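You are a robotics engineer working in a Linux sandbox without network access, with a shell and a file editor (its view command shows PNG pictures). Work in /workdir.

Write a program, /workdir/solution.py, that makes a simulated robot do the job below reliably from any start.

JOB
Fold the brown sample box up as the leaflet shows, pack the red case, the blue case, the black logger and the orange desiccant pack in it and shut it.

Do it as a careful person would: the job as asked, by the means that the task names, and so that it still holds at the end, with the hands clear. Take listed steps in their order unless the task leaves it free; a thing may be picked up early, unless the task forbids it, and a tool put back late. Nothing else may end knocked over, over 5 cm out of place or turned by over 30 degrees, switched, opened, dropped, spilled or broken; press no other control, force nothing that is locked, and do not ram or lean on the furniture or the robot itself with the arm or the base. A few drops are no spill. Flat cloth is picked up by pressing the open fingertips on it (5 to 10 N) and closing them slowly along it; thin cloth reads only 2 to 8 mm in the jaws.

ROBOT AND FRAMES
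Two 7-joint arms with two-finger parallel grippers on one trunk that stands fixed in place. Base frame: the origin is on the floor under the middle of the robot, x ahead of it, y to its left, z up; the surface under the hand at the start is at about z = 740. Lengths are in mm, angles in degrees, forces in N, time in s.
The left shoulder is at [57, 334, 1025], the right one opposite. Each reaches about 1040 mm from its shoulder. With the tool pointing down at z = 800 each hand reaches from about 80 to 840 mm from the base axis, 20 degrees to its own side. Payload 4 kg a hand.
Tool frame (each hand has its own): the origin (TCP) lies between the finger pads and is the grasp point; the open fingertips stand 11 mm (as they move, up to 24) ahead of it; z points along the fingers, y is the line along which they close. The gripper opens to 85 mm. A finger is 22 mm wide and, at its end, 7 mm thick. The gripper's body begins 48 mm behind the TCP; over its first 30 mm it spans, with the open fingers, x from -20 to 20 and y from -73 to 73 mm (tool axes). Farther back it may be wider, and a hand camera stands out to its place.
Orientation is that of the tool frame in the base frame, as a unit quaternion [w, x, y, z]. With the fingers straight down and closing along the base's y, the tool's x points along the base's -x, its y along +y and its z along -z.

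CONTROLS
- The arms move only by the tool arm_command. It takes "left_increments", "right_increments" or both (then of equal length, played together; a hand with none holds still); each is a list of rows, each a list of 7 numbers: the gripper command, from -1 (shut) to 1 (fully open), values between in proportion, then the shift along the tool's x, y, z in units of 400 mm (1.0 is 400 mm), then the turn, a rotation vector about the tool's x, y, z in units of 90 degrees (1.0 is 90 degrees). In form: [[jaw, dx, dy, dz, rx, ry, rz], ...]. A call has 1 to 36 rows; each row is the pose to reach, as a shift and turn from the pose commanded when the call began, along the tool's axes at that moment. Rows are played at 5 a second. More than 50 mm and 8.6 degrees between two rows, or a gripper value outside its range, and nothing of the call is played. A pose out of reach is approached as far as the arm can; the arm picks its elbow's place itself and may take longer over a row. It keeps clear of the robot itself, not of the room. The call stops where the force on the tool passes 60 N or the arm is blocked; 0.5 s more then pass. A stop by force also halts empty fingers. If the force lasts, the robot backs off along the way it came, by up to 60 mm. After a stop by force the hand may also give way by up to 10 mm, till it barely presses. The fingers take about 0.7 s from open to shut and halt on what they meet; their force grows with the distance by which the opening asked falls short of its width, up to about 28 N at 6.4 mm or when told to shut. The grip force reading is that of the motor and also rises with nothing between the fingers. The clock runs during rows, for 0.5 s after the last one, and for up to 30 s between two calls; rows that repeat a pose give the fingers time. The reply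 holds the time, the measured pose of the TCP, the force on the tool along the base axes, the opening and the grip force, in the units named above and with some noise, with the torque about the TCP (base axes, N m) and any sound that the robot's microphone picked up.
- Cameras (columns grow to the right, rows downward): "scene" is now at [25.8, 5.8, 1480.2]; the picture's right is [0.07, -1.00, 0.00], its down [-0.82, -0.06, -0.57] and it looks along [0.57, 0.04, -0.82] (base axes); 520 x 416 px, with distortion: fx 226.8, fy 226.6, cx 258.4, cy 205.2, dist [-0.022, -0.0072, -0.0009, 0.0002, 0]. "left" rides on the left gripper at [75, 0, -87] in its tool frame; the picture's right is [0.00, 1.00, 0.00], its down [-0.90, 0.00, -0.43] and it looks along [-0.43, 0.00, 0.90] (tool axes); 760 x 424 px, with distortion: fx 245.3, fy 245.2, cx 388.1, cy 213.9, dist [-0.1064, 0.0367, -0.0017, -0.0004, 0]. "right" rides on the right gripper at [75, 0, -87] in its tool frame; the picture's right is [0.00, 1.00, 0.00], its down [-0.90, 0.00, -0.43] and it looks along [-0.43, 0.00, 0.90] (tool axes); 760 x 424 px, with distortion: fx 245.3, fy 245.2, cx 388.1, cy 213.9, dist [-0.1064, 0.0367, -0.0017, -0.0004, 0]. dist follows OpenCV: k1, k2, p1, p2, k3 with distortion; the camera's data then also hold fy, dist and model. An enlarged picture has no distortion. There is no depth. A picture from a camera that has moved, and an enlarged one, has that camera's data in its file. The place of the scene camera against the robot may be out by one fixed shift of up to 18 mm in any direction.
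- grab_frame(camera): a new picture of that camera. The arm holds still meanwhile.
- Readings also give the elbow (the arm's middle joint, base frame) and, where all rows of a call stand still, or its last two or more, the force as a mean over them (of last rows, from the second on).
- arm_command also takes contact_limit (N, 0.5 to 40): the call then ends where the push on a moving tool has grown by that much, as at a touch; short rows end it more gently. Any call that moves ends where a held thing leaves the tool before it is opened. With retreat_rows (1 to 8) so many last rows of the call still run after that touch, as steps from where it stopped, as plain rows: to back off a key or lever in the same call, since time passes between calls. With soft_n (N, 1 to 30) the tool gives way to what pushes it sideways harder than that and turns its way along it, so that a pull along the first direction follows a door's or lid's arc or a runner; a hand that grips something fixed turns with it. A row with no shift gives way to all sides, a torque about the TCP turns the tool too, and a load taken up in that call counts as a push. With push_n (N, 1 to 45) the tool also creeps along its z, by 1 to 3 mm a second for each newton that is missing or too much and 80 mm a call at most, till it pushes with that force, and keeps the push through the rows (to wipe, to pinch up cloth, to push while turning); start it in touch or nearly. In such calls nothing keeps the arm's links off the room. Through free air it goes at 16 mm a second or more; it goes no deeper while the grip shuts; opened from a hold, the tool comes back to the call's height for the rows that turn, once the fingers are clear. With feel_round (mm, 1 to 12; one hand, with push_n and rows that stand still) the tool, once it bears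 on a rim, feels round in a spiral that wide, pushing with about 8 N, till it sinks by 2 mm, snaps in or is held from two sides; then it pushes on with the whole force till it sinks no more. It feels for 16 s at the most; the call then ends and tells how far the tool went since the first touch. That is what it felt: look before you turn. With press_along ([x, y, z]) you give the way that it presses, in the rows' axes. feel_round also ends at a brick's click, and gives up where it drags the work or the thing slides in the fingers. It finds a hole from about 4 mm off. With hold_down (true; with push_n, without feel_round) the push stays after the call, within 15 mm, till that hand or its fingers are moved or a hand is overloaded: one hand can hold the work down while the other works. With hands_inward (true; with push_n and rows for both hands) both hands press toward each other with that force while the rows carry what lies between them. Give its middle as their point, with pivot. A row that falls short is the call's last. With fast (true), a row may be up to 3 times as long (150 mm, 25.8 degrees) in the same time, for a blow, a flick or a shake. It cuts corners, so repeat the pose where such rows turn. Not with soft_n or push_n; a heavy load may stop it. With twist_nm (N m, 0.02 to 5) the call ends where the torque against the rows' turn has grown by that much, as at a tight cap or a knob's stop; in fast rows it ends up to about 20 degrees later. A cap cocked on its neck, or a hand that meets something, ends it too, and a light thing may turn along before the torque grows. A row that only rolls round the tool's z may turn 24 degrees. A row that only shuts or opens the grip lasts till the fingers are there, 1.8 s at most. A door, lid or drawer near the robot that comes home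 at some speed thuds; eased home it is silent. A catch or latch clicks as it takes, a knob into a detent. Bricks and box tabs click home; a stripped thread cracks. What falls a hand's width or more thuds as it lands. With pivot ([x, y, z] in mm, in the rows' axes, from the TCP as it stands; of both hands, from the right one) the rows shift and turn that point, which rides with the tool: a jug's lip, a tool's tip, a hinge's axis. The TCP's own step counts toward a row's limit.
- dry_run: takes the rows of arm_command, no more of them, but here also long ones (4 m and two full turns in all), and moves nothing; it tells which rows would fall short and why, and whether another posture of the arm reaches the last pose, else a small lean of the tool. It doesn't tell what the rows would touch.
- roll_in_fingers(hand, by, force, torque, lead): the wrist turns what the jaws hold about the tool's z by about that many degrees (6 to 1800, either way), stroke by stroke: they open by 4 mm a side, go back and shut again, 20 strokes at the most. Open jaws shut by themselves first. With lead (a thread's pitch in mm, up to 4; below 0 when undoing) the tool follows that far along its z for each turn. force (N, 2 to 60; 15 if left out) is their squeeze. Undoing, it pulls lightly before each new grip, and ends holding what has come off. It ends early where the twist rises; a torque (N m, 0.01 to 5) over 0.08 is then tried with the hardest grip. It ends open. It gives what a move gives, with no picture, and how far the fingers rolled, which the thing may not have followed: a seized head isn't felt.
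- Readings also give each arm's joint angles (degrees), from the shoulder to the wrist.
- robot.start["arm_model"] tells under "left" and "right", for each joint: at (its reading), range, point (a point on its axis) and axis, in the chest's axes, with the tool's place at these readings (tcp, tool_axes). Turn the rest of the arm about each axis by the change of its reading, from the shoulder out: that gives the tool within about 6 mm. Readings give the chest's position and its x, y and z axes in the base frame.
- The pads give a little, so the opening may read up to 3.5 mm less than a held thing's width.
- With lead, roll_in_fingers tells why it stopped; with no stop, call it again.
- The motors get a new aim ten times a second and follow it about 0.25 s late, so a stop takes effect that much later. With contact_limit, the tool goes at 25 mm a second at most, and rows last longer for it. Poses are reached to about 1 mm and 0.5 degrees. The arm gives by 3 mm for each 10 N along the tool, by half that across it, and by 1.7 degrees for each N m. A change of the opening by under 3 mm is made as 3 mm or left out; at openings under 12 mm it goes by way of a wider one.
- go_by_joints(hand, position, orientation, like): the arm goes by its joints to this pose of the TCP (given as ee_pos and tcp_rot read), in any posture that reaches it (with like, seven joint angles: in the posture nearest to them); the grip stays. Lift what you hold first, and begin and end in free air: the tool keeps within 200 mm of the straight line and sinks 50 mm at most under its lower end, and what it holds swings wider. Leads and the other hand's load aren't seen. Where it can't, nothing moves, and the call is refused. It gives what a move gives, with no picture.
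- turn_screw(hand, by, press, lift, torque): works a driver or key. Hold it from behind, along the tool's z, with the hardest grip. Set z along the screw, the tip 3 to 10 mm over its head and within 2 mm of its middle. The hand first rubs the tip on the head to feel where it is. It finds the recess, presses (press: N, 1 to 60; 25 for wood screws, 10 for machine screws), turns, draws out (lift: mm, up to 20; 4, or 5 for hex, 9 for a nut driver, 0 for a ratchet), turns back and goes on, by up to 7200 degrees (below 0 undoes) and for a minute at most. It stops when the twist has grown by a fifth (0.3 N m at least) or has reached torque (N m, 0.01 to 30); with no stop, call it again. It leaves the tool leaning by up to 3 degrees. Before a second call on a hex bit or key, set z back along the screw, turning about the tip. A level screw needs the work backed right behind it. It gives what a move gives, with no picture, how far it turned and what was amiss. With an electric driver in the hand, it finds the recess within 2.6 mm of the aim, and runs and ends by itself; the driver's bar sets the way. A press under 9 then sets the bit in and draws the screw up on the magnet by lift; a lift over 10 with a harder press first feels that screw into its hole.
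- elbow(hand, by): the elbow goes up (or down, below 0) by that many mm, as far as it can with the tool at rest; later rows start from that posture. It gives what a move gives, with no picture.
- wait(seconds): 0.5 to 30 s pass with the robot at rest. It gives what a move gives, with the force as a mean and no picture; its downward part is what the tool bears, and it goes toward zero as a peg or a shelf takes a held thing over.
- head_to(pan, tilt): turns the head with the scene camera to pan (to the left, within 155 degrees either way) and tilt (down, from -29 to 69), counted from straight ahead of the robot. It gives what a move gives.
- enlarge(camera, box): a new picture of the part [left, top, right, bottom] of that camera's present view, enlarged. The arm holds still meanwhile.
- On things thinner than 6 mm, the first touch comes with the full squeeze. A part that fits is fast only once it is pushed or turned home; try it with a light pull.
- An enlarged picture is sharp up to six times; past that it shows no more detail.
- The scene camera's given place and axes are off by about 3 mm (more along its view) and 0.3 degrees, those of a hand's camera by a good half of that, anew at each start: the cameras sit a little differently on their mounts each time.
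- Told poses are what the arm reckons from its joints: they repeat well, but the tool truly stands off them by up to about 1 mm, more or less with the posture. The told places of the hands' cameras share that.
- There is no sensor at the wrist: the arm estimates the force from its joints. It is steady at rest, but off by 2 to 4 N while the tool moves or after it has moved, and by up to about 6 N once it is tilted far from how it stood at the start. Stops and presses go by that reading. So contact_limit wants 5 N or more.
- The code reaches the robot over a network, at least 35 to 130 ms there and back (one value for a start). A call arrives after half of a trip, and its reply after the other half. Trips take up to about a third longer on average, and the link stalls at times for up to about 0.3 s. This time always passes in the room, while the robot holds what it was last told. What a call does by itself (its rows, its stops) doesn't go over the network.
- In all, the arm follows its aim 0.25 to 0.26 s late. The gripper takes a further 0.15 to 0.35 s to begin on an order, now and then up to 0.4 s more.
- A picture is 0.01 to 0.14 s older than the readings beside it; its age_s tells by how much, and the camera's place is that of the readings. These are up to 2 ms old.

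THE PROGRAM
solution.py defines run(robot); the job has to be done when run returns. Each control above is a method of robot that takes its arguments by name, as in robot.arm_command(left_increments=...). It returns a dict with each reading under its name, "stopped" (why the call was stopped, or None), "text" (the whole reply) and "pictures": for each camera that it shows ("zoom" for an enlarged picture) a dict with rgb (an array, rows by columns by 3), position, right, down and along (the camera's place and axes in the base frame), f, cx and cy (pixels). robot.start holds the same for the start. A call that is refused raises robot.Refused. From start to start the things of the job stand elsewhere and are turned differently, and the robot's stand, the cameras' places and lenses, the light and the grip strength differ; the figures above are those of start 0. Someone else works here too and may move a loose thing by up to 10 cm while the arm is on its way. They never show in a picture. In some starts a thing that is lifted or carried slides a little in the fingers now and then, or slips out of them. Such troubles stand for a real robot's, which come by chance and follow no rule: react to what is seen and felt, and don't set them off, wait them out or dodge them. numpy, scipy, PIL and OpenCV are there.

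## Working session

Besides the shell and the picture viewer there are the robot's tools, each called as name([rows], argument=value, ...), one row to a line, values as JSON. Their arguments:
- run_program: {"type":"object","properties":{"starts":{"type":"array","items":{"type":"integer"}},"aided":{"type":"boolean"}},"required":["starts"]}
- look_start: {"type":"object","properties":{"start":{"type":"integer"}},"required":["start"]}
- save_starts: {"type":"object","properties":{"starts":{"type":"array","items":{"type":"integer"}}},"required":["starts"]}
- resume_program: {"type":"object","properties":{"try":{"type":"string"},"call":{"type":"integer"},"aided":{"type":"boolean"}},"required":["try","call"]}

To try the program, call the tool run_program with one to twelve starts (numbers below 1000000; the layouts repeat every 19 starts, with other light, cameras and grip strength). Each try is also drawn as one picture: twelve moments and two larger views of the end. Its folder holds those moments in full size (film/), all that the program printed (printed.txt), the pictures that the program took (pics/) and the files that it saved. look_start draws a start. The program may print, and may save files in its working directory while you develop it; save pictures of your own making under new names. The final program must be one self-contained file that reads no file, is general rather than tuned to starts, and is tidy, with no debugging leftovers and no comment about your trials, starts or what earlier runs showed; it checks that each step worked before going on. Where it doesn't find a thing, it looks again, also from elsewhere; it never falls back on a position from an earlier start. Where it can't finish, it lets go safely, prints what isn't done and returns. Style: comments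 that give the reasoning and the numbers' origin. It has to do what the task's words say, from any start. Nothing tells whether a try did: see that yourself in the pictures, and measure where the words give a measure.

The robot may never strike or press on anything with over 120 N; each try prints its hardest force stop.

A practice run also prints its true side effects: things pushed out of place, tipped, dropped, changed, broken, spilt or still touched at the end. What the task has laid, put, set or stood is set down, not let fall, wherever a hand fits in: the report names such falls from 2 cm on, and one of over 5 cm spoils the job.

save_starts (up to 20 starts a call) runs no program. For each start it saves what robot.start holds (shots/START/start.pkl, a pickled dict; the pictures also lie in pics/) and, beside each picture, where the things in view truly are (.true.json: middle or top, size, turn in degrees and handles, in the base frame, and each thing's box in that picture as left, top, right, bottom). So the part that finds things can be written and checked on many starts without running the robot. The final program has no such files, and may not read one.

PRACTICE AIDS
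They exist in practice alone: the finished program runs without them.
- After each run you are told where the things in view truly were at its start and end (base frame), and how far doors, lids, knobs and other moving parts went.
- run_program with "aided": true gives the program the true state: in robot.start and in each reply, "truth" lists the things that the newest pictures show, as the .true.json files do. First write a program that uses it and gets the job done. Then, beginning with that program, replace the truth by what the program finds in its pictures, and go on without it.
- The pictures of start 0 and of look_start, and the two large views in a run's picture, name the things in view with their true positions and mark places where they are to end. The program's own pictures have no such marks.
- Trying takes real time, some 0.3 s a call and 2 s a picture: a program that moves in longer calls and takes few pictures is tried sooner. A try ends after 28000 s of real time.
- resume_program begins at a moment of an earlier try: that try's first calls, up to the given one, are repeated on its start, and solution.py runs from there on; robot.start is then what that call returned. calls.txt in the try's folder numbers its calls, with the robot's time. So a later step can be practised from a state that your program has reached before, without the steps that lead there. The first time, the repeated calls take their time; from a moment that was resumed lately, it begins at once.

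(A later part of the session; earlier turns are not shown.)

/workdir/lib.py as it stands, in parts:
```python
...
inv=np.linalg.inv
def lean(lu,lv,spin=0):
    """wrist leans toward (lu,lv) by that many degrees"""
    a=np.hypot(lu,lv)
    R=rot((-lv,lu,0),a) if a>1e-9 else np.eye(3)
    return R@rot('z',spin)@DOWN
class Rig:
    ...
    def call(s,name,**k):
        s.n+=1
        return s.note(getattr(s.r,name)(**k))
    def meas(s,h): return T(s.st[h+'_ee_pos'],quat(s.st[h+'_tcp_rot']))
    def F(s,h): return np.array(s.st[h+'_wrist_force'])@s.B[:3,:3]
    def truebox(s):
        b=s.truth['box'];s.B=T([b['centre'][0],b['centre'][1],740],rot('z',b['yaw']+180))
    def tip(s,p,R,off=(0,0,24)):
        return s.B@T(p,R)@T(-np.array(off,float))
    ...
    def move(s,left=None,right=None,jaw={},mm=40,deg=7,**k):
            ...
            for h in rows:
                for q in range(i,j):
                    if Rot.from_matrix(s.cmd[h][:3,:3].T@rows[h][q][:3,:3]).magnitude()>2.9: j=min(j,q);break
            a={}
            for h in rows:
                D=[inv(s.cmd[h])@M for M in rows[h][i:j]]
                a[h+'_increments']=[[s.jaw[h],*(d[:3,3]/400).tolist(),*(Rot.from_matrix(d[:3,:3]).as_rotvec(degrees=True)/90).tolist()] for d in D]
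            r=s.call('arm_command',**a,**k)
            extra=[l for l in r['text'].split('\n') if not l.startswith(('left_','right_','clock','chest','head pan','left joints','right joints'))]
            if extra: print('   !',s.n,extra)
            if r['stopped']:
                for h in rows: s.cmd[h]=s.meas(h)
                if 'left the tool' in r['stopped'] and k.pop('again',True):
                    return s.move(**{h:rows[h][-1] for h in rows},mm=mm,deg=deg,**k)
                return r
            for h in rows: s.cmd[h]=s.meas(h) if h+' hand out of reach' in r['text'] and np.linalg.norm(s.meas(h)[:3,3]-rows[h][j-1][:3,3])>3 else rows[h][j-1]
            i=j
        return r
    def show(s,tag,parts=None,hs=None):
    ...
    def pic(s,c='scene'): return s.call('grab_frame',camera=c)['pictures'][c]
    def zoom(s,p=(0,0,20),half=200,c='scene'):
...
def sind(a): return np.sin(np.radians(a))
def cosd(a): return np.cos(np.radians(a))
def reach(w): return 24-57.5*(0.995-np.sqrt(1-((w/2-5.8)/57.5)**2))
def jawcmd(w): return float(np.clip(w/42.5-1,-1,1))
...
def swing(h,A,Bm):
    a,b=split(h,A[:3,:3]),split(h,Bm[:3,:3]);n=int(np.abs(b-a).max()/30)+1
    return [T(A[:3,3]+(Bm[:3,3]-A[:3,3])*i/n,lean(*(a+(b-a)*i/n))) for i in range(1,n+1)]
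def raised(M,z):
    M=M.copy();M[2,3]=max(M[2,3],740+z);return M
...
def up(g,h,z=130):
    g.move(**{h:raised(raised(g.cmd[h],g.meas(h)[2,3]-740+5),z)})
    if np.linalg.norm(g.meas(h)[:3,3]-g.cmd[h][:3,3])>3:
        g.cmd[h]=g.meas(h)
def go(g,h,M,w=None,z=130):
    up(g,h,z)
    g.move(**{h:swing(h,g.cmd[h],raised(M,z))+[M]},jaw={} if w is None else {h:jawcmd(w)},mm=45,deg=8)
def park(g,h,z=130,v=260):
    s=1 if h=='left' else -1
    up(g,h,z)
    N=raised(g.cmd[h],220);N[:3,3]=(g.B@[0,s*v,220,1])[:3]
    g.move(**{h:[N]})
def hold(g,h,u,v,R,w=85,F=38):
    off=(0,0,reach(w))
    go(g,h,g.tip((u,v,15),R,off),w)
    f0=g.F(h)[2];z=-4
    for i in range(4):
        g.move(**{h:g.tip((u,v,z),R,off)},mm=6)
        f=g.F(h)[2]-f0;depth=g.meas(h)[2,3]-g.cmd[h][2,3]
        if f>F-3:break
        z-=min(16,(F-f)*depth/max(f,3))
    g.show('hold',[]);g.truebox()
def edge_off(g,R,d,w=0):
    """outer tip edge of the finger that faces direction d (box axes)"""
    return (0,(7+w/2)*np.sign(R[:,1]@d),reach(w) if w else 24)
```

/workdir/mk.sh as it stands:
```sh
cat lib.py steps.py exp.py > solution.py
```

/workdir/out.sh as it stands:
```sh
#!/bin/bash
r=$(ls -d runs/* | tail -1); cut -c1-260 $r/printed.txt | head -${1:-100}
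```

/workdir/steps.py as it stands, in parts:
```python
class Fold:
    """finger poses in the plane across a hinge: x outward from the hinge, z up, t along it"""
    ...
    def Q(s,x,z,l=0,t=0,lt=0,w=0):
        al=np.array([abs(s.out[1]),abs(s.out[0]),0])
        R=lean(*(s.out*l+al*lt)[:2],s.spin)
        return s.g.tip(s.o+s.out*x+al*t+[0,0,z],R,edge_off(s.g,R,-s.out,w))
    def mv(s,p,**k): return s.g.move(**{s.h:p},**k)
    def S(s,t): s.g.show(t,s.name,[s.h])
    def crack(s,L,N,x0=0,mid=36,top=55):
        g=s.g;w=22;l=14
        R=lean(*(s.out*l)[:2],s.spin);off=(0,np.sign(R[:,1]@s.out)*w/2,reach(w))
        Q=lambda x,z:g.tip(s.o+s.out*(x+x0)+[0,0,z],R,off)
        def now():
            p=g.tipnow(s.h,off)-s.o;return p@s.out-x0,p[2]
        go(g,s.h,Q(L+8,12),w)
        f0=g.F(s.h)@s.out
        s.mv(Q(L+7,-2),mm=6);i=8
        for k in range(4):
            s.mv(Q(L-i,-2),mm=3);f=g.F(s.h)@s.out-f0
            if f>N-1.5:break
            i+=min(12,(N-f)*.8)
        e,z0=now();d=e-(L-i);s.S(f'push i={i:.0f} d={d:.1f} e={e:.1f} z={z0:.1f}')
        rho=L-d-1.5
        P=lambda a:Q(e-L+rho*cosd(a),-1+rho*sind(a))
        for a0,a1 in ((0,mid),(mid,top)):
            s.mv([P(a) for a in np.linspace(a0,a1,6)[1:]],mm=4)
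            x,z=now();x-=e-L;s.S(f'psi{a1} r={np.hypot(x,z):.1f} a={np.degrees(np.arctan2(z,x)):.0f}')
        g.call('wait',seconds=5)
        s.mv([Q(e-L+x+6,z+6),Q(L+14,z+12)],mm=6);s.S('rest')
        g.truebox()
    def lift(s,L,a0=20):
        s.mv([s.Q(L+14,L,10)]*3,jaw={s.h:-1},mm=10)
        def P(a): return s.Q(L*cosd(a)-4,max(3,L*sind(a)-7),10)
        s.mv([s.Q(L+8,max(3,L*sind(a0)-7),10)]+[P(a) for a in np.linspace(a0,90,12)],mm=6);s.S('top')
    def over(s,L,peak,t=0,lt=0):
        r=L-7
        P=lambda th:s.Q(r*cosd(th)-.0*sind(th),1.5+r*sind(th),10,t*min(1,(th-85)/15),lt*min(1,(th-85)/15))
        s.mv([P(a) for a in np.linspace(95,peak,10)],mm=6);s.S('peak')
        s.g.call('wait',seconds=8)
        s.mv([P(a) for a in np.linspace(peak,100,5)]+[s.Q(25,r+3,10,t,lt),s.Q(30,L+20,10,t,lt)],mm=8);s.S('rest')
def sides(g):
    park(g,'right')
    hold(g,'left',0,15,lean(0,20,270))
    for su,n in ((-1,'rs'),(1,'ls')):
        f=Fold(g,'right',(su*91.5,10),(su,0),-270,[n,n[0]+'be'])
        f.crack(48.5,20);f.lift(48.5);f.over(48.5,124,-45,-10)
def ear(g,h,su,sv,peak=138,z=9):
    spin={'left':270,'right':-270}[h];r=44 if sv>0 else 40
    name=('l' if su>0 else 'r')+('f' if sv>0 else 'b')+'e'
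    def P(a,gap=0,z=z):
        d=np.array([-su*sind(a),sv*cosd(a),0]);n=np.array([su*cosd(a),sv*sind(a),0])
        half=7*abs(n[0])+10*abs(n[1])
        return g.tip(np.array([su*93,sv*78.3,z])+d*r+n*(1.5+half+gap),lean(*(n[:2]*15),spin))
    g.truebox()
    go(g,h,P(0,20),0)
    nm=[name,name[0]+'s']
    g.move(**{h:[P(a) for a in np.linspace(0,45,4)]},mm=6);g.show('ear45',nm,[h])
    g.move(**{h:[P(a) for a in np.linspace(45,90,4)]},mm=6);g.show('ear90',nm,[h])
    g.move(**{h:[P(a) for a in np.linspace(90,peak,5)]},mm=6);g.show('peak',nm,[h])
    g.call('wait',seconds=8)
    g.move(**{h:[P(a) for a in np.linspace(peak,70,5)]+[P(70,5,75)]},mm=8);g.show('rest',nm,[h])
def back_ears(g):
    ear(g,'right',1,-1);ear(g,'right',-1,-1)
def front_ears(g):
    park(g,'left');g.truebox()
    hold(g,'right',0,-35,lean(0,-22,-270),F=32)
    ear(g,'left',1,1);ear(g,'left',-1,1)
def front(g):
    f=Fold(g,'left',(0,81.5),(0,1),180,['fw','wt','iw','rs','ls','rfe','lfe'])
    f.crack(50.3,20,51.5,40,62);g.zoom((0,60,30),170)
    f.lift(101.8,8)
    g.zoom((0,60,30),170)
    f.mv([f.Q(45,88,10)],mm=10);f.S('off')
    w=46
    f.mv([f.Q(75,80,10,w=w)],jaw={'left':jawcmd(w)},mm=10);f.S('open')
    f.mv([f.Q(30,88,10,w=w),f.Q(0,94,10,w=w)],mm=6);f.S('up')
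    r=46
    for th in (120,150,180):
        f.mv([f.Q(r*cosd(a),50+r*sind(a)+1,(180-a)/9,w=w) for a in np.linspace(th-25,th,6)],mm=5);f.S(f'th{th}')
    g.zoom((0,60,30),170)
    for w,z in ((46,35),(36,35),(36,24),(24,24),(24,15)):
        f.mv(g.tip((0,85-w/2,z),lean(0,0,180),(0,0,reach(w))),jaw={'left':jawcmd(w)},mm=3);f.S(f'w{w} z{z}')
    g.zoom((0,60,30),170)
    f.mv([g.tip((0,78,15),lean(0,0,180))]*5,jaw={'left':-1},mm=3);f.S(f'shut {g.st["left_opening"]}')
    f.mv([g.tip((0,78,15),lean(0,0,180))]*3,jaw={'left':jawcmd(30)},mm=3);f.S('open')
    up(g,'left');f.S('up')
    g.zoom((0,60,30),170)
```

View /workdir/v/a.png

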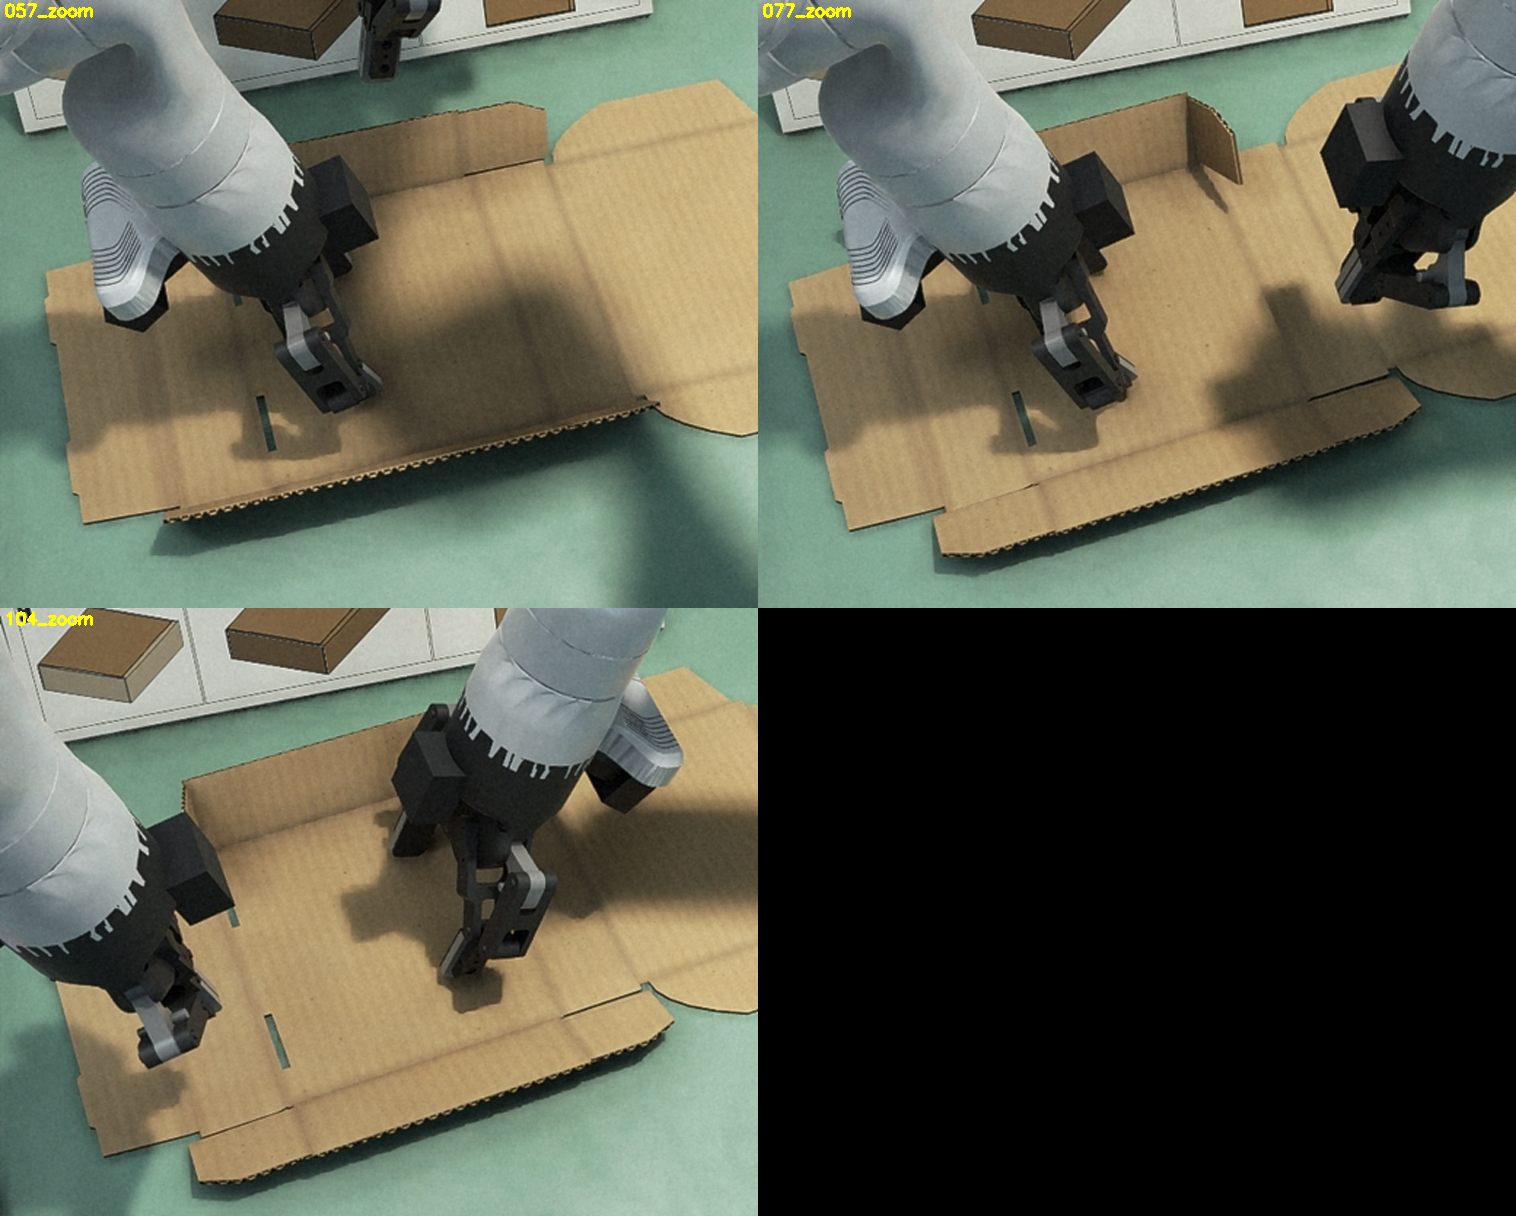

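```bash
cd /workdir && python3 - <<'EOF'
s=open('steps.py').read()
s=s.replace("s.mv(Q(L+7,-2),mm=6);i=8","s.mv(Q(L+7,-.5),mm=6);i=4")
s=s.replace("s.mv(Q(L-i,-2),mm=3)","s.mv(Q(L-i,-.5),mm=3)").replace("if f>N-1.5:break","if f>N-1:break").replace("(N-f)*.8","(N-f)*.6").replace("for k in range(4):","for k in range(6):")
s=s.replace("rho=L-d-1.5","rho=L-d-.5")
open('steps.py','w').write(s)
EOF
cat > exp.py <<'EOF'
def run(robot):
    g=Rig(robot);g.truebox()
    g.call('head_to',pan=-18,tilt=58);g.pic()
    park(g,'right')
    for su,n in ((-1,'rs'),(1,'ls')):
        hold(g,'left',-su*18,15,lean(0,20,270),w=60,F=40)
        f=Fold(g,'right',(su*91.5,10),(su,0),-270,[n])
        for N in (7,9,11,13,15):
            print('N',N);f.crack(48.5,N)
            if g.truth[{'rs':'right side','ls':'left side'}[n]]['now']>10:break
        g.show('box',[])
EOF
sh mk.sh
```

```text
(no output)
```

run_program(starts=[18], aided=true)

```text
start 18: the program crashed; ended at 73 s after 38 calls; force stops 0; side effects: box is still touched; picture: runs/019_start18/film.png
truly, at the start (base frame, mm): brown sample box middle [479.0, -130.0, 741.0], turned 176.0 degrees; red case middle [416.0, 157.0, 755.0], turned -92.0 degrees; brown sample box inside top [479.0, -132.0, 743.0], turned 176.0 degrees; blue case middle [487.0, 151.0, 755.0], turned -99.0 degrees; black logger middle [559.0, 144.0, 754.0], turned -93.0 degrees; orange desiccant pack middle [631.0, 138.0, 755.0], turned -97.0 degrees; brown sample box back wall middle [471.0, -236.0, 741.0], turned to -0.0 degrees (shut 90.0, open 0.0); brown sample box left back ear middle [586.0, -244.0, 741.0], turned to 0.0 degrees (shut 90.0, open 0.0); goods board middle [523.0, 148.0, 743.0], turned -95.0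 degrees; brown sample box left side middle [594.0, -139.0, 741.0], turned to 0.0 degrees (shut 90.0, open 0.0); brown sample box lid middle [463.0, -336.0, 741.0], turned to 0.0 degrees (shut 90.0, open 0.0); brown sample box right back ear middle [356.0, -226.0, 741.0], turned to 0.0 degrees (shut 90.0, open 0.0); manifold y valve middle [582.0, 429.0, 785.0], turned 90.0 degrees; brown sample box left lid wing middle [568.0, -347.0, 741.0], turned to 0.0 degrees (shut 90.0, open 0.0); brown sample box right side middle [363.0, -122.0, 741.0], turned to 0.0 degrees (shut 90.0, open 0.0); brown sample box front wall middle [487.0, -25.0, 741.0], turned to -0.0 degrees (shut 90.0, open 0.0)
truly, at the end (base frame, mm): brown sample box middle [484.0, -133.0, 741.0], turned 176.0 degrees; red case middle [416.0, 157.0, 755.0], turned -92.0 degrees; brown sample box inside top [484.0, -134.0, 743.0], turned 176.0 degrees; blue case middle [487.0, 151.0, 755.0], turned -99.0 degrees; black logger middle [559.0, 144.0, 754.0], turned -93.0 degrees; orange desiccant pack middle [631.0, 138.0, 755.0], turned -97.0 degrees; brown sample box front wall middle [491.0, -27.0, 741.0], turned to 0.0 degrees (shut 90.0, open 0.0); brown sample box right side middle [370.0, -125.0, 750.0], turned to 20.1 degrees (shut 90.0, open 0.0); brown sample box wall top middle [493.0, 0.0, 742.0], turned to -0.0 degrees (shut 90.0, open 0.0); brown sample box back wall middle [477.0, -238.0, 741.0], turned to 0.1 degrees (shut 90.0, open 0.0); brown sample box left side middle [600.0, -140.0, 742.0], turned to 0.1 degrees (shut 90.0, open 0.0); brown sample box right front ear middle [377.0, -18.0, 750.0], turned to 0.1 degrees (shut 90.0, open 0.0); brown sample box inner wall middle [494.0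, 27.0, 742.0], turned to -0.0 degrees (shut 90.0, open 0.0); brown sample box left front ear middle [606.0, -33.0, 742.0], turned to 0.1 degrees (shut 90.0, open 0.0); brown sample box right back ear middle [364.0, -230.0, 750.0], turned to 0.1 degrees (shut 90.0, open 0.0); brown sample box left back ear middle [592.0, -245.0, 742.0], turned to 0.1 degrees (shut 90.0, open 0.0)
truly, parts that move: brown sample box back wall turns from 90 (shut) to 0 (open) degrees: -0 at the start, -0 to 0.1 on the way, 0.1 at the end; brown sample box left back ear turns from 90 (shut) to 0 (open) degrees: 0 at the start, 0 to 0.1 on the way, 0.1 at the end; brown sample box left side turns from 90 (shut) to 0 (open) degrees: 0 at the start, 0 to 0.1 on the way, 0.1 at the end; brown sample box lid turns from 90 (shut) to 0 (open) degrees: 0 at the start, 0 to 0 on the way, 0 at the end; brown sample box right back ear turns from 90 (shut) to 0 (open) degrees: 0 at the start, 0 to 0.1 on the way, 0.1 at the end; brown sample box left lid wing turns from 90 (shut) to 0 (open) degrees: 0 at the start, 0 to 0 on the way, 0 at the end; brown sample box right side turns from 90 (shut) to 0 (open) degrees: 0 at the start, 0 to 42 on the way, 20.1 at the end; brown sample box front wall turns from 90 (shut) to 0 (open) degrees: -0 at the start, -0 to -0 on the way, 0 at the end
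7
15 push i=4 d=2.4 e=46.9 z=0.8: R[-127.8   10.4    3.5] e[-2.3  0.3  1.3] F[-5.6  0.7 11. ] | rs=0
16 psi36 r=43.8 a=34: R[-115.4   10.1   27.4] e[ 0.6  0.1 -1.1] F[ 0.1  0.5 -0.5] | rs=0
17 psi55 r=43.9 a=53: R[-105.4   10.1   38. ] e[-0.1  0.1 -1. ] F[-0.8  1.2 -0.5] | rs=0
19 rest: R[-143.2    9.7   48.9] e[ 0.1 -0.3 -1.1] F[0.5 0.4 0.6] | rs=0
N 9
25 push i=8 d=5.3 e=45.7 z=0.9: R[-126.5   10.     3.4] e[-5.   0.   1.3] F[-10.1   0.4  10.7] | rs=0
26 psi36 r=45.2 a=28: R[-117.7    7.9   24.2] e[-4.9 -2.  -2.6] F[-7.   0.6 -2.6] | rs=26
27 psi55 r=44.8 a=46: R[-109.1    8.3   34.8] e[-6.3 -1.6 -1.8] F[-9.6 -1.1  3.7] | rs=42
29 rest: R[-143.1   10.1   46. ] e[ 0.2  0.1 -1. ] F[1.4 0.8 0.1] | rs=20
29 box: L[17.1 13.2  0.6] e[ 6.  -3.3 23.9] F[-3.   2.2 33.9] R[-149.2   11.7   46. ] e[ 0.2  0.1 -1. ] F[1.4 0.8 0.1] |  box[486.0, -134.0, 741.0]176.0 t0
   ! 30 ['stopped in row 3 (left hand): the held thing left the tool; the commanded pose is now the measured one']
34 hold: L[-16.3  12.1   0.1] e[ 1.9 -1.1 24.8] F[-6.7  6.7 39.4] R[-149.    11.6   46.1] e[ 0.4  0.  -0.9] F[ 0.8  1.2 -0.5] |  box[484.0, -133.0, 741.0]176.0 t0
N 7
   ! 36 ['right hand out of reach, approached as far as the arm can: row 3 (row 3: the arm would meet the other arm; short by 24.0 mm and 2.0 degrees)']
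   ! 37 ['right hand out of reach, approached as far as the arm can: row 1 (row 1: the arm would meet the other arm; short by 6.0 mm and 0.0 degrees)']
Traceback (most recent call last):
  File "solution.py", line 233, in run
    print('N',N);f.crack(48.5,N)
                 ~~~~~~~^^^^^^^^
  File "solution.py", line 154, in crack
    s.mv(Q(L+7,-.5),mm=6);i=4
    ~~~~^^^^^^^^^^^^^^^^^
  File "solution.py", line 144, in mv
    def mv(s,p,**k): return s.g.move(**{s.h:p},**k)
                            ~~~~~~~~^^^^^^^^^^^^^^^
  File "solution.py", line 62, in move
    r=s.call('arm_command',**a,**k)
  File "solution.py", line 32, in call
    return s.note(getattr(s.r,name)(**k))
                  ~~~~~~~~~~~~~~~~~^^^^^
Refused: row 1 steps farther than a row can; nothing moved
```

```bash
cd /workdir && python3 - <<'EOF'
s=open('lib.py').read()
a=s.index('def go(g,h,M');b=s.index('def park(')
s=s[:a]+'''def go(g,h,M,w=None,z=110,via=None):
    up(g,h,z)
    A=g.cmd[h];Bm=raised(M,z);path=[]
    if via is not None:
        for X in (A,Bm):
            X=inv(g.B)@X;X[1,3]=via;path.append(g.B@X)
        path=[path[0]]+swing(h,path[0],path[1])+[Bm]
    else: path=swing(h,A,Bm)
    g.move(**{h:path+[M]},jaw={} if w is None else {h:jawcmd(w)},mm=45,deg=8)
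'''+s[b:]
s=s.replace("off=(0,0,reach(w))\n    go(g,h,g.tip((u,v,15),R,off),w)","off=(0,0,reach(w))\n    go(g,h,g.tip((u,v,15),R,off),w,z=z)").replace("def hold(g,h,u,v,R,w=85,F=38):","def hold(g,h,u,v,R,w=60,F=38,z=110):")
s=s.replace("if extra: print('   !',s.n,extra)","if extra: print('   !',s.n,str(extra)[:200])")
open('lib.py','w').write(s)
s=open('steps.py').read()
s=s.replace("def crack(s,L,N,x0=0,mid=36,top=55):","def crack(s,L,N,x0=0,mid=36,top=55,via=None):").replace("go(g,s.h,Q(L+8,12),w)","go(g,s.h,Q(L+8,12),w,via=via)")
a=s.index('def sides(g)');b=s.index('def ear(')
s=s[:a]+'''def sides(g):
    park(g,'right')
    for su,n in ((-1,'rs'),(1,'ls')):
        hold(g,'left',-su*16,15,lean(0,20,270),F=36,z=110 if su<0 else 20)
        f=Fold(g,'right',(su*91.5,10),(su,0),-270,[n])
        f.crack(48.5,15,via=-140);f.lift(48.5);f.over(48.5,126,-45,-10)
'''+s[b:]
s=s.replace("    go(g,h,P(0,20),0)\n","    go(g,h,P(0,45),0,via=sv*150)\n")
s=s.replace("g.move(**{h:[P(a) for a in np.linspace(0,45,4)]},mm=6);g.show('ear45',nm,[h])\n    g.move(**{h:[P(a) for a in np.linspace(45,90,4)]},mm=6);g.show('ear90',nm,[h])\n    g.move(**{h:[P(a) for a in np.linspace(90,peak,5)]},mm=6)","g.move(**{h:[P(a) for a in np.linspace(0,peak,12)]},mm=6)")
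s=s.replace("peak=138","peak=148").replace("f.crack(50.3,20,51.5,40,62)","f.crack(50.3,15,51.5,40,62)")
open('steps.py','w').write(s)
EOF
cat > exp.py <<'EOF'
def run(robot):
    g=Rig(robot);g.truebox()
    g.call('head_to',pan=-18,tilt=58);g.pic()
    for step in (sides,back_ears,front_ears,front):
        print('=====',step.__name__,g.n);step(g);g.zoom((0,0,20),220)
    print(g.n)
EOF
sh mk.sh
```

```text
(no output)
```

run_program(starts=[18], aided=true)

```text
start 18: the program ran to its end; ended at 294 s after 118 calls; force stops 3, the hardest at 62 N; side effects: none; picture: runs/020_start18/film.png
truly, at the start (base frame, mm): brown sample box middle [479.0, -130.0, 741.0], turned 176.0 degrees; red case middle [416.0, 157.0, 755.0], turned -92.0 degrees; brown sample box inside top [479.0, -132.0, 743.0], turned 176.0 degrees; blue case middle [487.0, 151.0, 755.0], turned -99.0 degrees; black logger middle [559.0, 144.0, 754.0], turned -93.0 degrees; orange desiccant pack middle [631.0, 138.0, 755.0], turned -97.0 degrees; brown sample box back wall middle [471.0, -236.0, 741.0], turned to -0.0 degrees (shut 90.0, open 0.0); brown sample box left back ear middle [586.0, -244.0, 741.0], turned to 0.0 degrees (shut 90.0, open 0.0); goods board middle [523.0, 148.0, 743.0], turned -95.0 degrees; brown sample box left side middle [594.0, -139.0, 741.0], turned to 0.0 degrees (shut 90.0, open 0.0); brown sample box lid middle [463.0, -336.0, 741.0], turned to 0.0 degrees (shut 90.0, open 0.0); brown sample box right back ear middle [356.0, -226.0, 741.0], turned to 0.0 degrees (shut 90.0, open 0.0); manifold y valve middle [582.0, 429.0, 785.0], turned 90.0 degrees; brown sample box left lid wing middle [568.0, -347.0, 741.0], turned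 to 0.0 degrees (shut 90.0, open 0.0); brown sample box right side middle [363.0, -122.0, 741.0], turned to 0.0 degrees (shut 90.0, open 0.0); brown sample box front wall middle [487.0, -25.0, 741.0], turned to -0.0 degrees (shut 90.0, open 0.0)
truly, at the end (base frame, mm): brown sample box middle [490.0, -204.0, 741.0], turned 164.0 degrees; red case middle [416.0, 157.0, 755.0], turned -92.0 degrees; brown sample box inside top [490.0, -206.0, 743.0], turned 164.0 degrees; blue case middle [487.0, 151.0, 755.0], turned -99.0 degrees; black logger middle [559.0, 144.0, 754.0], turned -93.0 degrees; orange desiccant pack middle [631.0, 138.0, 755.0], turned -97.0 degrees; brown sample box front wall middle [520.0, -102.0, 742.0], turned to 0.1 degrees (shut 90.0, open 0.0); brown sample box wall top middle [527.0, -76.0, 742.0], turned to 0.6 degrees (shut 90.0, open 0.0); brown sample box inner wall middle [535.0, -50.0, 742.0], turned to 0.7 degrees (shut 90.0, open 0.0); brown sample box left front ear middle [596.0, -129.0, 770.0], turned to 38.3 degrees (shut 90.0, open 0.0); brown sample box left side middle [585.0, -231.0, 765.0], turned to 73.0 degrees (shut 90.0, open 0.0); brown sample box right front ear middle [409.0, -69.0, 743.0], turned to 0.0 degrees (shut 90.0, open 0.0); brown sample box right side middle [379.0, -172.0, 743.0], turned to 3.1 degrees (shut 90.0, open 0.0); brown sample box left back ear middle [538.0, -302.0, 772.0], turned to 84.0 degrees (shut 90.0, open 0.0); brown sample box back wall middle [461.0, -306.0, 741.0], turned to -0.0 degrees (shut 90.0, open 0.0); brown sample box right back ear middle [351.0, -273.0, 743.0], turned to 0.0 degrees (shut 90.0, open 0.0)
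truly, parts that move: brown sample box back wall turns from 90 (shut) to 0 (open) degrees: -0 at the start, -0 to 0.2 on the way, -0 at the end; brown sample box left back ear turns from 90 (shut) to 0 (open) degrees: 0 at the start, 0 to 143.2 on the way, 84 at the end; brown sample box left side turns from 90 (shut) to 0 (open) degrees: 0 at the start, 0 to 124.7 on the way, 73 at the end; brown sample box lid turns from 90 (shut) to 0 (open) degrees: 0 at the start, -0.2 to 0 on the way, -0 at the end; brown sample box right back ear turns from 90 (shut) to 0 (open) degrees: 0 at the start, 0 to 0.1 on the way, 0 at the end; brown sample box left lid wing turns from 90 (shut) to 0 (open) degrees: 0 at the start, 0 to 0.2 on the way, 0.2 at the end; brown sample box right side turns from 90 (shut) to 0 (open) degrees: 0 at the start, 0 to 3.1 on the way, 3.1 at the end; brown sample box front wall turns from 90 (shut) to 0 (open) degrees: -0 at the start, -0 to 0.2 on the way, 0.1 at the end
e=38 ls=73 rfe=0 rs=3 wt=1
   ! 100 ['stops so far: 3, the hardest at 62 N']
100 off: L[  0.2 133.6  85.8] e[ 0.3  0.2 -1. ] F[-1.3 -3.3  1. ] | fw=-0 iw=1 lfe=38 ls=73 rfe=0 rs=3 wt=1
   ! 101 ['stops so far: 3, the hardest at 62 N']
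101 open: L[  0.7 185.9  71.7] e[ 0.7  0.3 -0.8] F[ 2.7 -2.6  0.8] | fw=-0 iw=1 lfe=38 ls=73 rfe=0 rs=3 wt=1
   ! 102 ['stops so far: 3, the hardest at 62 N']
102 up: L[  0.4 110.6  85.4] e[ 0.4 -0.1 -1.1] F[ 0.2 -3.1  1.4] | fw=-0 iw=1 lfe=38 ls=73 rfe=0 rs=3 wt=1
   ! 103 ['stops so far: 3, the hardest at 62 N']
103 th120: L[ 0.8 89.  84.1] e[ 0.9  1.  -1. ] F[-0.4 -2.2  1.7] | fw=-0 iw=1 lfe=38 ls=73 rfe=0 rs=3 wt=1
   ! 104 ['stops so far: 3, the hardest at 62 N']
104 th150: L[ 4.8 77.2 77.7] e[4.5 6.4 7.7] F[-1.7  9.2 13.8] | fw=0 iw=1 lfe=38 ls=73 rfe=0 rs=3 wt=1
   ! 105 ['stops so far: 3, the hardest at 62 N']
105 th180: L[11.3 73.9 73.1] e[10.6  9.9 24.3] F[-4.4 18.8 32.2] | fw=0 iw=1 lfe=38 ls=73 rfe=0 rs=3 wt=1
   ! 107 ['stops so far: 3, the hardest at 62 N']
107 w46 z35: L[14.2 71.4 66.4] e[13.4 11.6 33.6] F[-5.5 26.4 42.5] | fw=0 iw=1 lfe=38 ls=73 rfe=0 rs=3 wt=1
   ! 108 ['stops so far: 3, the hardest at 62 N']
108 w36 z35: L[11.1 76.7 52.1] e[10.7 11.2 18. ] F[ 0.8 17.3 22.9] | fw=0 iw=1 lfe=38 ls=73 rfe=0 rs=3 wt=1
   ! 109 ['stops so far: 3, the hardest at 62 N']
109 w36 z24: L[12.1 77.  39.9] e[11.8 11.8 16.8] F[ 0.3 18.3 22.2] | fw=0 iw=1 lfe=38 ls=73 rfe=0 rs=3 wt=1
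   ! 110 ['stops so far: 3, the hardest at 62 N']
110 w24 z24: L[11.4 79.2 40.2] e[11.2  7.8 16.1] F[ 2.8 12.7 20.8] | fw=0 iw=1 lfe=38 ls=73 rfe=0 rs=3 wt=1
   ! 111 ['stops so far: 3, the hardest at 62 N']
111 w24 z15: L[12.4 80.1 34.2] e[12.   8.9 19.1] F[ 2.5 15.2 24.8] | fw=0 iw=1 lfe=38 ls=73 rfe=0 rs=3 wt=1
   ! 113 ['stops so far: 3, the hardest at 62 N', 'stopped in row 5 (right hand): the held thing left the tool; the commanded pose is now the measured one']
   ! 114 ['stops so far: 3, the hardest at 62 N']
114 shut 0.0: L[ 0.3 79.1 15.3] e[0.4 1.1 0.3] F[-0.4  0.2  0.2] | fw=0 iw=1 lfe=38 ls=73 rfe=0 rs=3 wt=1
   ! 115 ['stops so far: 3, the hardest at 62 N']
115 open: L[-0.  79.  14.5] e[ 0.1  1.  -0.5] F[-0.5  0.1 -2.3] | fw=0 iw=1 lfe=38 ls=73 rfe=0 rs=3 wt=1
   ! 116 ['stops so far: 4, the hardest at 62 N', 'stopped in row 3 (left hand): the arm was blocked (hand on the other arm); the commanded pose is now the measured one']
116 up: L[-20.7  95.4  29.7] e[0. 0. 0.] F[ 0.1 -2.4 -0.1] | fw=0 iw=1 lfe=38 ls=73 rfe=0 rs=3 wt=1
118
```

```bash
cd /workdir && ./out.sh 44 | cut -c1-200 | grep -v "stops so far: ., the hardest at .. N'\]$"
```

```text
===== sides 2
10 hold: L[18.  11.4 -0.2] e[ 2.1 -1.8 23.6] F[-6.9  4.9 34.8] R[  -0.3 -259.6  196.5] e[-0.3  0.4  0.5] F[1.7 0.2 1.5] |  box[480.0, -131.0, 741.0]176.0 t0
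20 push i=12 d=7.0 e=43.0 z=0.9: R[-123.8    9.2    3.4] e[-6.6 -0.8  1.3] F[-13.5   0.7  12.4] | rs=0
   ! 21 ['stops so far: 1, the hardest at 60 N', 'stopped in row 10 (left hand): the force on the tool passed its limit at 60 N (the readings are from after the stop); the commanded pose is now the me
21 psi36 r=43.2 a=22: R[-115.3    7.4   18.9] e[0. 0. 0.] F[-0.1 -0.3  0.9] | rs=3
22 psi55 r=40.9 a=53: R[-99.7  10.6  35.6] e[-0.8  0.6  0.3] F[-0.4  1.2 -0.5] | rs=3
24 rest: R[-144.7   10.4   49. ] e[-1.3  0.3  1.4] F[ 1.7 -0.4 -0.1] | rs=3
26 top: R[-95.9  10.7  40.9] e[-1.5  0.6  0.6] F[-1.5 -0.8  1.2] | rs=3
27 peak: R[-74.1 -34.3  34.8] e[-0.2  0.7  1. ] F[-0.6 -1.3  2.1] | rs=3
29 rest: R[-129.8  -34.2   68.6] e[-1.5  0.8  1.3] F[ 2.  -0.7 -1.5] | rs=3
33 hold: L[-13.9  12.6   0.5] e[ 2.2 -0.6 21.2] F[-7.1  6.  34. ] R[-130.2  -33.8   68.7] e[-1.9  1.2  1.4] F[ 2.  -0.5 -1.2] |  box[489.0, -134.0, 741.0]176.0 t0
40 push i=11 d=8.6 e=45.7 z=4.3: R[126.5  11.    6.8] e[8.  1.  4.7] F[15.1  0.2 -0.2] | ls=4
41 psi36 r=48.2 a=36: R[117.1  10.1  30.6] e[6.6 0.2 5.9] F[13.9 -0.   3.2] | ls=35
42 psi55 r=48.5 a=53: R[107.3  10.2  41.1] e[6.1 0.3 7.2] F[10.4  1.1  6.5] | ls=53
44 rest: R[141.8  10.9  54.6] e[-1.6  1.   1.3] F[-2.2 -1.1 -1.3] | ls=28
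46 top: R[95.3 11.1 42.2] e[0.7 1.1 2. ] F[3.  0.4 0.1] | ls=94
47 peak: R[ 75.1 -32.6  37.6] e[0.9 2.3 3.8] F[3.9 1.  1.9] | ls=121
49 rest: R[127.6 -33.7  68.8] e[-0.9  1.2  1.5] F[-1.6  0.9 -1.9] | ls=73
===== back_ears 51
```

```bash
cd /workdir && grep -n "stopped in" runs/020_start18/printed.txt | cut -c1-200; python3 - <<'EOF'
s=open('lib.py').read()
s=s.replace("'left joints','right joints')","'left joints','right joints','stops so far')")
s=s.replace("if extra: print('   !',s.n,str(extra)[:200])","if extra: print('   !',s.n,str(extra).replace('the commanded pose is now the measured one','')[:220])")
open('lib.py','w').write(s)
EOF
cat > exp.py <<'EOF'
def run(robot):
    g=Rig(robot);g.truebox()
    g.call('head_to',pan=-18,tilt=58);g.pic()
    for step in (lambda g:None,):
        park(g,'right')
        hold(g,'left',16,15,lean(0,20,270),F=36)
        s=Fold(g,'right',(-91.5,10),(-1,0),-270,['rs']);L=48.5
        R=lean(*(s.out*14)[:2],s.spin);off=(0,np.sign(R[:,1]@s.out)*11,reach(22))
        Q=lambda x,z:g.tip(s.o+s.out*x+[0,0,z],R,off)
        go(g,s.h,Q(L+8,12),22);s.mv(Q(L+7,-.5),mm=6);s.mv(Q(L-12,-.5),mm=3);g.show('push',['rs'])
        for a in range(4,41,6):
            s.mv(Q(-5.5+41*cosd(a),-1+41*sind(a)),mm=4);g.show(f'{a}',['rs']);print(g.st['left_opening'],g.st['left_torque'])
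        g.zoom((0,0,20),160)
EOF
sh mk.sh
```

```text
4:   ! 21 ['stops so far: 1, the hardest at 60 N', 'stopped in row 10 (left hand): the force on the tool passed its limit at 60 N (the readings are from after the stop); the commanded pose is now the 
57:   ! 63 ['stops so far: 1, the hardest at 60 N', 'stopped in row 3 (left hand): the held thing left the tool; the commanded pose is now the measured one']
68:   ! 73 ['stops so far: 2, the hardest at 62 N', 'stopped in row 33 (left hand): the force on the tool passed its limit at 62 N (the readings are from after the stop); the commanded pose is now the
70:   ! 75 ['stops so far: 3, the hardest at 62 N', 'stopped in row 10 (left hand): the force on the tool passed its limit at 60 N (the readings are from after the stop); the commanded pose is now the
121:   ! 113 ['stops so far: 3, the hardest at 62 N', 'stopped in row 5 (right hand): the held thing left the tool; the commanded pose is now the measured one']
126:   ! 116 ['stops so far: 4, the hardest at 62 N', 'stopped in row 3 (left hand): the arm was blocked (hand on the other arm); the commanded pose is now the measured one']
```

run_program(starts=[18], aided=true)

```text
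start 18: the program ran to its end; ended at 39 s after 24 calls; force stops 0; side effects: box is still touched; box right side is still touched; picture: runs/021_start18/film.png
truly, at the start (base frame, mm): brown sample box middle [479.0, -130.0, 741.0], turned 176.0 degrees; red case middle [416.0, 157.0, 755.0], turned -92.0 degrees; brown sample box inside top [479.0, -132.0, 743.0], turned 176.0 degrees; blue case middle [487.0, 151.0, 755.0], turned -99.0 degrees; black logger middle [559.0, 144.0, 754.0], turned -93.0 degrees; orange desiccant pack middle [631.0, 138.0, 755.0], turned -97.0 degrees; brown sample box back wall middle [471.0, -236.0, 741.0], turned to -0.0 degrees (shut 90.0, open 0.0); brown sample box left back ear middle [586.0, -244.0, 741.0], turned to 0.0 degrees (shut 90.0, open 0.0); goods board middle [523.0, 148.0, 743.0], turned -95.0 degrees; brown sample box left side middle [594.0, -139.0, 741.0], turned to 0.0 degrees (shut 90.0, open 0.0); brown sample box lid middle [463.0, -336.0, 741.0], turned to 0.0 degrees (shut 90.0, open 0.0); brown sample box right back ear middle [356.0, -226.0, 741.0], turned to 0.0 degrees (shut 90.0, open 0.0); manifold y valve middle [582.0, 429.0, 785.0], turned 90.0 degrees; brown sample box left lid wing middle [568.0, -347.0, 741.0], turned to 0.0 degrees (shut 90.0, open 0.0); brown sample box right side middle [363.0, -122.0, 741.0], turned to 0.0 degrees (shut 90.0, open 0.0); brown sample box front wall middle [487.0, -25.0, 741.0], turned to -0.0 degrees (shut 90.0, open 0.0)
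truly, at the end (base frame, mm): brown sample box middle [488.0, -133.0, 741.0], turned 176.0 degrees; red case middle [416.0, 157.0, 755.0], turned -92.0 degrees; brown sample box inside top [488.0, -135.0, 743.0], turned 176.0 degrees; blue case middle [487.0, 151.0, 755.0], turned -99.0 degrees; black logger middle [559.0, 144.0, 754.0], turned -93.0 degrees; orange desiccant pack middle [631.0, 138.0, 755.0], turned -97.0 degrees; brown sample box right side middle [375.0, -125.0, 752.0], turned to 27.1 degrees (shut 90.0, open 0.0); brown sample box front wall middle [496.0, -28.0, 742.0], turned to 0.1 degrees (shut 90.0, open 0.0); brown sample box right front ear middle [383.0, -18.0, 752.0], turned to 0.2 degrees (shut 90.0, open 0.0); brown sample box left side middle [603.0, -142.0, 742.0], turned to 0.3 degrees (shut 90.0, open 0.0); brown sample box wall top middle [498.0, 0.0, 742.0], turned to -0.0 degrees (shut 90.0, open 0.0); brown sample box right back ear middle [368.0, -230.0, 752.0], turned to 0.3 degrees (shut 90.0, open 0.0); brown sample box back wall middle [480.0, -239.0, 741.0], turned to 0.1 degrees (shut 90.0, open 0.0); brown sample box left front ear middle [611.0, -35.0, 742.0], turned to 0.2 degrees (shut 90.0, open 0.0); brown sample box inner wall middle [500.0, 26.0, 742.0], turned to -0.0 degrees (shut 90.0, open 0.0); brown sample box left back ear middle [595.0, -247.0, 742.0], turned to 0.4 degrees (shut 90.0, open 0.0)
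truly, parts that move: brown sample box back wall turns from 90 (shut) to 0 (open) degrees: -0 at the start, -0 to 0.1 on the way, 0.1 at the end; brown sample box left back ear turns from 90 (shut) to 0 (open) degrees: 0 at the start, 0 to 0.4 on the way, 0.4 at the end; brown sample box left side turns from 90 (shut) to 0 (open) degrees: 0 at the start, 0 to 0.3 on the way, 0.3 at the end; brown sample box lid turns from 90 (shut) to 0 (open) degrees: 0 at the start, 0 to 0 on the way, 0 at the end; brown sample box right back ear turns from 90 (shut) to 0 (open) degrees: 0 at the start, 0 to 0.3 on the way, 0.3 at the end; brown sample box left lid wing turns from 90 (shut) to 0 (open) degrees: 0 at the start, 0 to 0 on the way, 0 at the end; brown sample box right side turns from 90 (shut) to 0 (open) degrees: 0 at the start, 0 to 27.1 on the way, 27.1 at the end; brown sample box front wall turns from 90 (shut) to 0 (open) degrees: -0 at the start, -0 to 0.1 on the way, 0.1 at the end
10 hold: L[17.8 12.3  0.8] e[ 2.1 -0.9 21.4] F[-5.9  4.4 35.1] R[  -1.1 -259.3  196.6] e[-1.1  0.7  0.6] F[-0.5  0.7  0.6] |  box[479.0, -131.0, 741.0]176.0 t0
15 push: L[19.8 12.1  0.4] e[ 3.8 -2.  21. ] F[-4.1  2.  32.4] R[-123.3    9.1    3.3] e[-5.6 -0.9  1.2] F[-12.    0.7   8.8] | rs=0 box[483.0, -132.0, 741.0]176.0 t0
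16 4: L[21.1 11.9  0.3] e[ 4.9 -2.2 20.9] F[-3.   0.6 30. ] R[-121.2    8.7    3.4] e[-4.6 -1.2 -1.1] F[-9.9 -0.6  3.8] | rs=0 box[485.0, -133.0, 741.0]176.0 t0
63.3 [0.62, 0.31, 0.12]
17 10: L[21.5 11.8  0.4] e[ 5.2 -2.3 21. ] F[-2.5  0.6 29.6] R[-120.6    8.7    6. ] e[-4.6 -1.2 -2.7] F[-8.9  0.1  1. ] | rs=3 box[485.0, -133.0, 741.0]176.0 t0
63.3 [0.59, 0.29, 0.15]
18 16: L[22.  11.3  0.3] e[ 5.5 -2.7 20.9] F[-3.   0.4 29.9] R[-119.3    8.3   10.4] e[-4.2 -1.6 -2.5] F[-7.2 -0.5 -0.7] | rs=8 box[486.0, -133.0, 741.0]176.0 t0
62.9 [0.59, 0.07, 0.2]
19 22: L[22.3 11.2  0.3] e[ 5.9 -2.8 20.9] F[-2.7  0.2 29.8] R[-118.     8.2   14.3] e[-4.3 -1.7 -2.7] F[-8.8 -0.4 -2.2] | rs=13 box[487.0, -133.0, 741.0]176.0 t0
62.9 [0.55, 0.02, 0.22]
20 28: L[22.5 11.1  0.3] e[ 6.1 -2.9 20.9] F[-2.  -0.1 29.7] R[-116.6    8.    17.1] e[-4.8 -1.9 -3.7] F[-8.5 -1.3 -3.8] | rs=17 box[487.0, -133.0, 741.0]176.0 t0
62.9 [0.55, 0.05, 0.23]
21 34: L[22.7 11.3  0.6] e[ 6.2 -2.7 21.1] F[-2.  -0.1 29.7] R[-114.9    8.2   21.2] e[-5.3 -1.7 -3.3] F[-9.5  0.4 -3. ] | rs=22 box[487.0, -133.0, 741.0]176.0 t0
62.9 [0.56, 0.01, 0.25]
22 40: L[23.2 11.3  0.6] e[ 6.6 -2.7 21.1] F[-1.2 -0.8 29.3] R[-112.4    8.3   25.2] e[-5.3 -1.6 -2.8] F[-11.1  -0.1  -1.3] | rs=27 box[488.0, -133.0, 741.0]176.0 t0
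62.9 [0.61, -0.03, 0.23]
```

```bash
cd /workdir && python3 - <<'EOF'
s=open('lib.py').read()
a=s.index('def hold(');b=s.index('def edge_off')
s=s[:a]+'''def hold(g,h,u,v,R,F=38,z=110):
    go(g,h,g.tip((u,v,15),R),0,z=z)
    g.f0={h:g.F(h)};z=-4
    for i in range(4):
        g.move(**{h:g.tip((u,v,z),R)},mm=6)
        f=g.F(h)[2]-g.f0[h][2];depth=g.meas(h)[2,3]-g.cmd[h][2,3]
        if f>F-3:break
        z-=min(16,(F-f)*depth/max(f,3))
    g.show('hold',[],[h]);g.truebox()
def brace(g,h,want,F=38):
    for i in range(2):
        d=np.r_[want,-F]+g.F(h)-g.f0[h]
        if np.abs(d).max()<2:break
        M=g.cmd[h].copy();M[:3,3]+=g.B[:3,:3]@(d*[.8,.8,.5]).clip(-10,10);g.move(**{h:M},mm=4)
    g.show('brace',[],[h]);g.truebox()
def need(g,name,lo,hi=200):
    a=g.truth[name]['now']
    if not lo<=a<=hi:
        g.zoom((0,0,20),220);raise SystemExit(f'FAILED {name} {a} at call {g.n}')
'''+s[b:]
open('lib.py','w').write(s)
s=open('steps.py').read()
a=s.index('def sides(g)');b=s.index('def ear(')
s=s[:a]+'''def sides(g):
    park(g,'right')
    hold(g,'left',0,10,lean(0,20,270))
    for su,n in ((-1,'right side'),(1,'left side')):
        brace(g,'left',(su*5,0))
        f=Fold(g,'right',(su*91.5,10),(su,0),-270,[n[0]+'s'])
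        f.crack(48.5,15,via=-140);g.show('box',[]);need(g,n,12);f.lift(48.5);f.over(48.5,126,-45,-10);need(g,n,65)
    brace(g,'left',(0,0),25)
'''+s[b:]
s=s.replace("g.show('rest',nm,[h])\n","g.show('rest',nm,[h])\n    need(g,('left' if su>0 else 'right')+(' front' if sv>0 else ' back')+' ear',70)\n")
s=s.replace("hold(g,'right',0,-35,lean(0,-22,-270),F=32)","hold(g,'right',0,-35,lean(0,-22,-270));brace(g,'right',(0,0))")
s=s.replace("    f.crack(50.3,15,51.5,40,62)","    brace(g,'right',(0,5))\n    f.crack(50.3,15,51.5,40,62)")
s=s.replace("    f.lift(101.8,8)\n","    f.lift(101.8,8);need(g,'front wall',70)\n")
open('steps.py','w').write(s)
EOF
cat > exp.py <<'EOF'
def run(robot):
    g=Rig(robot);g.truebox()
    g.call('head_to',pan=-18,tilt=58);g.pic()
    try:
      for step in (sides,back_ears,front_ears,front):
        print('=====',step.__name__,g.n);step(g);g.zoom((0,0,20),220)
    except SystemExit as e: print(e)
    print(g.n)
EOF
sh mk.sh
```

```text
(no output)
```

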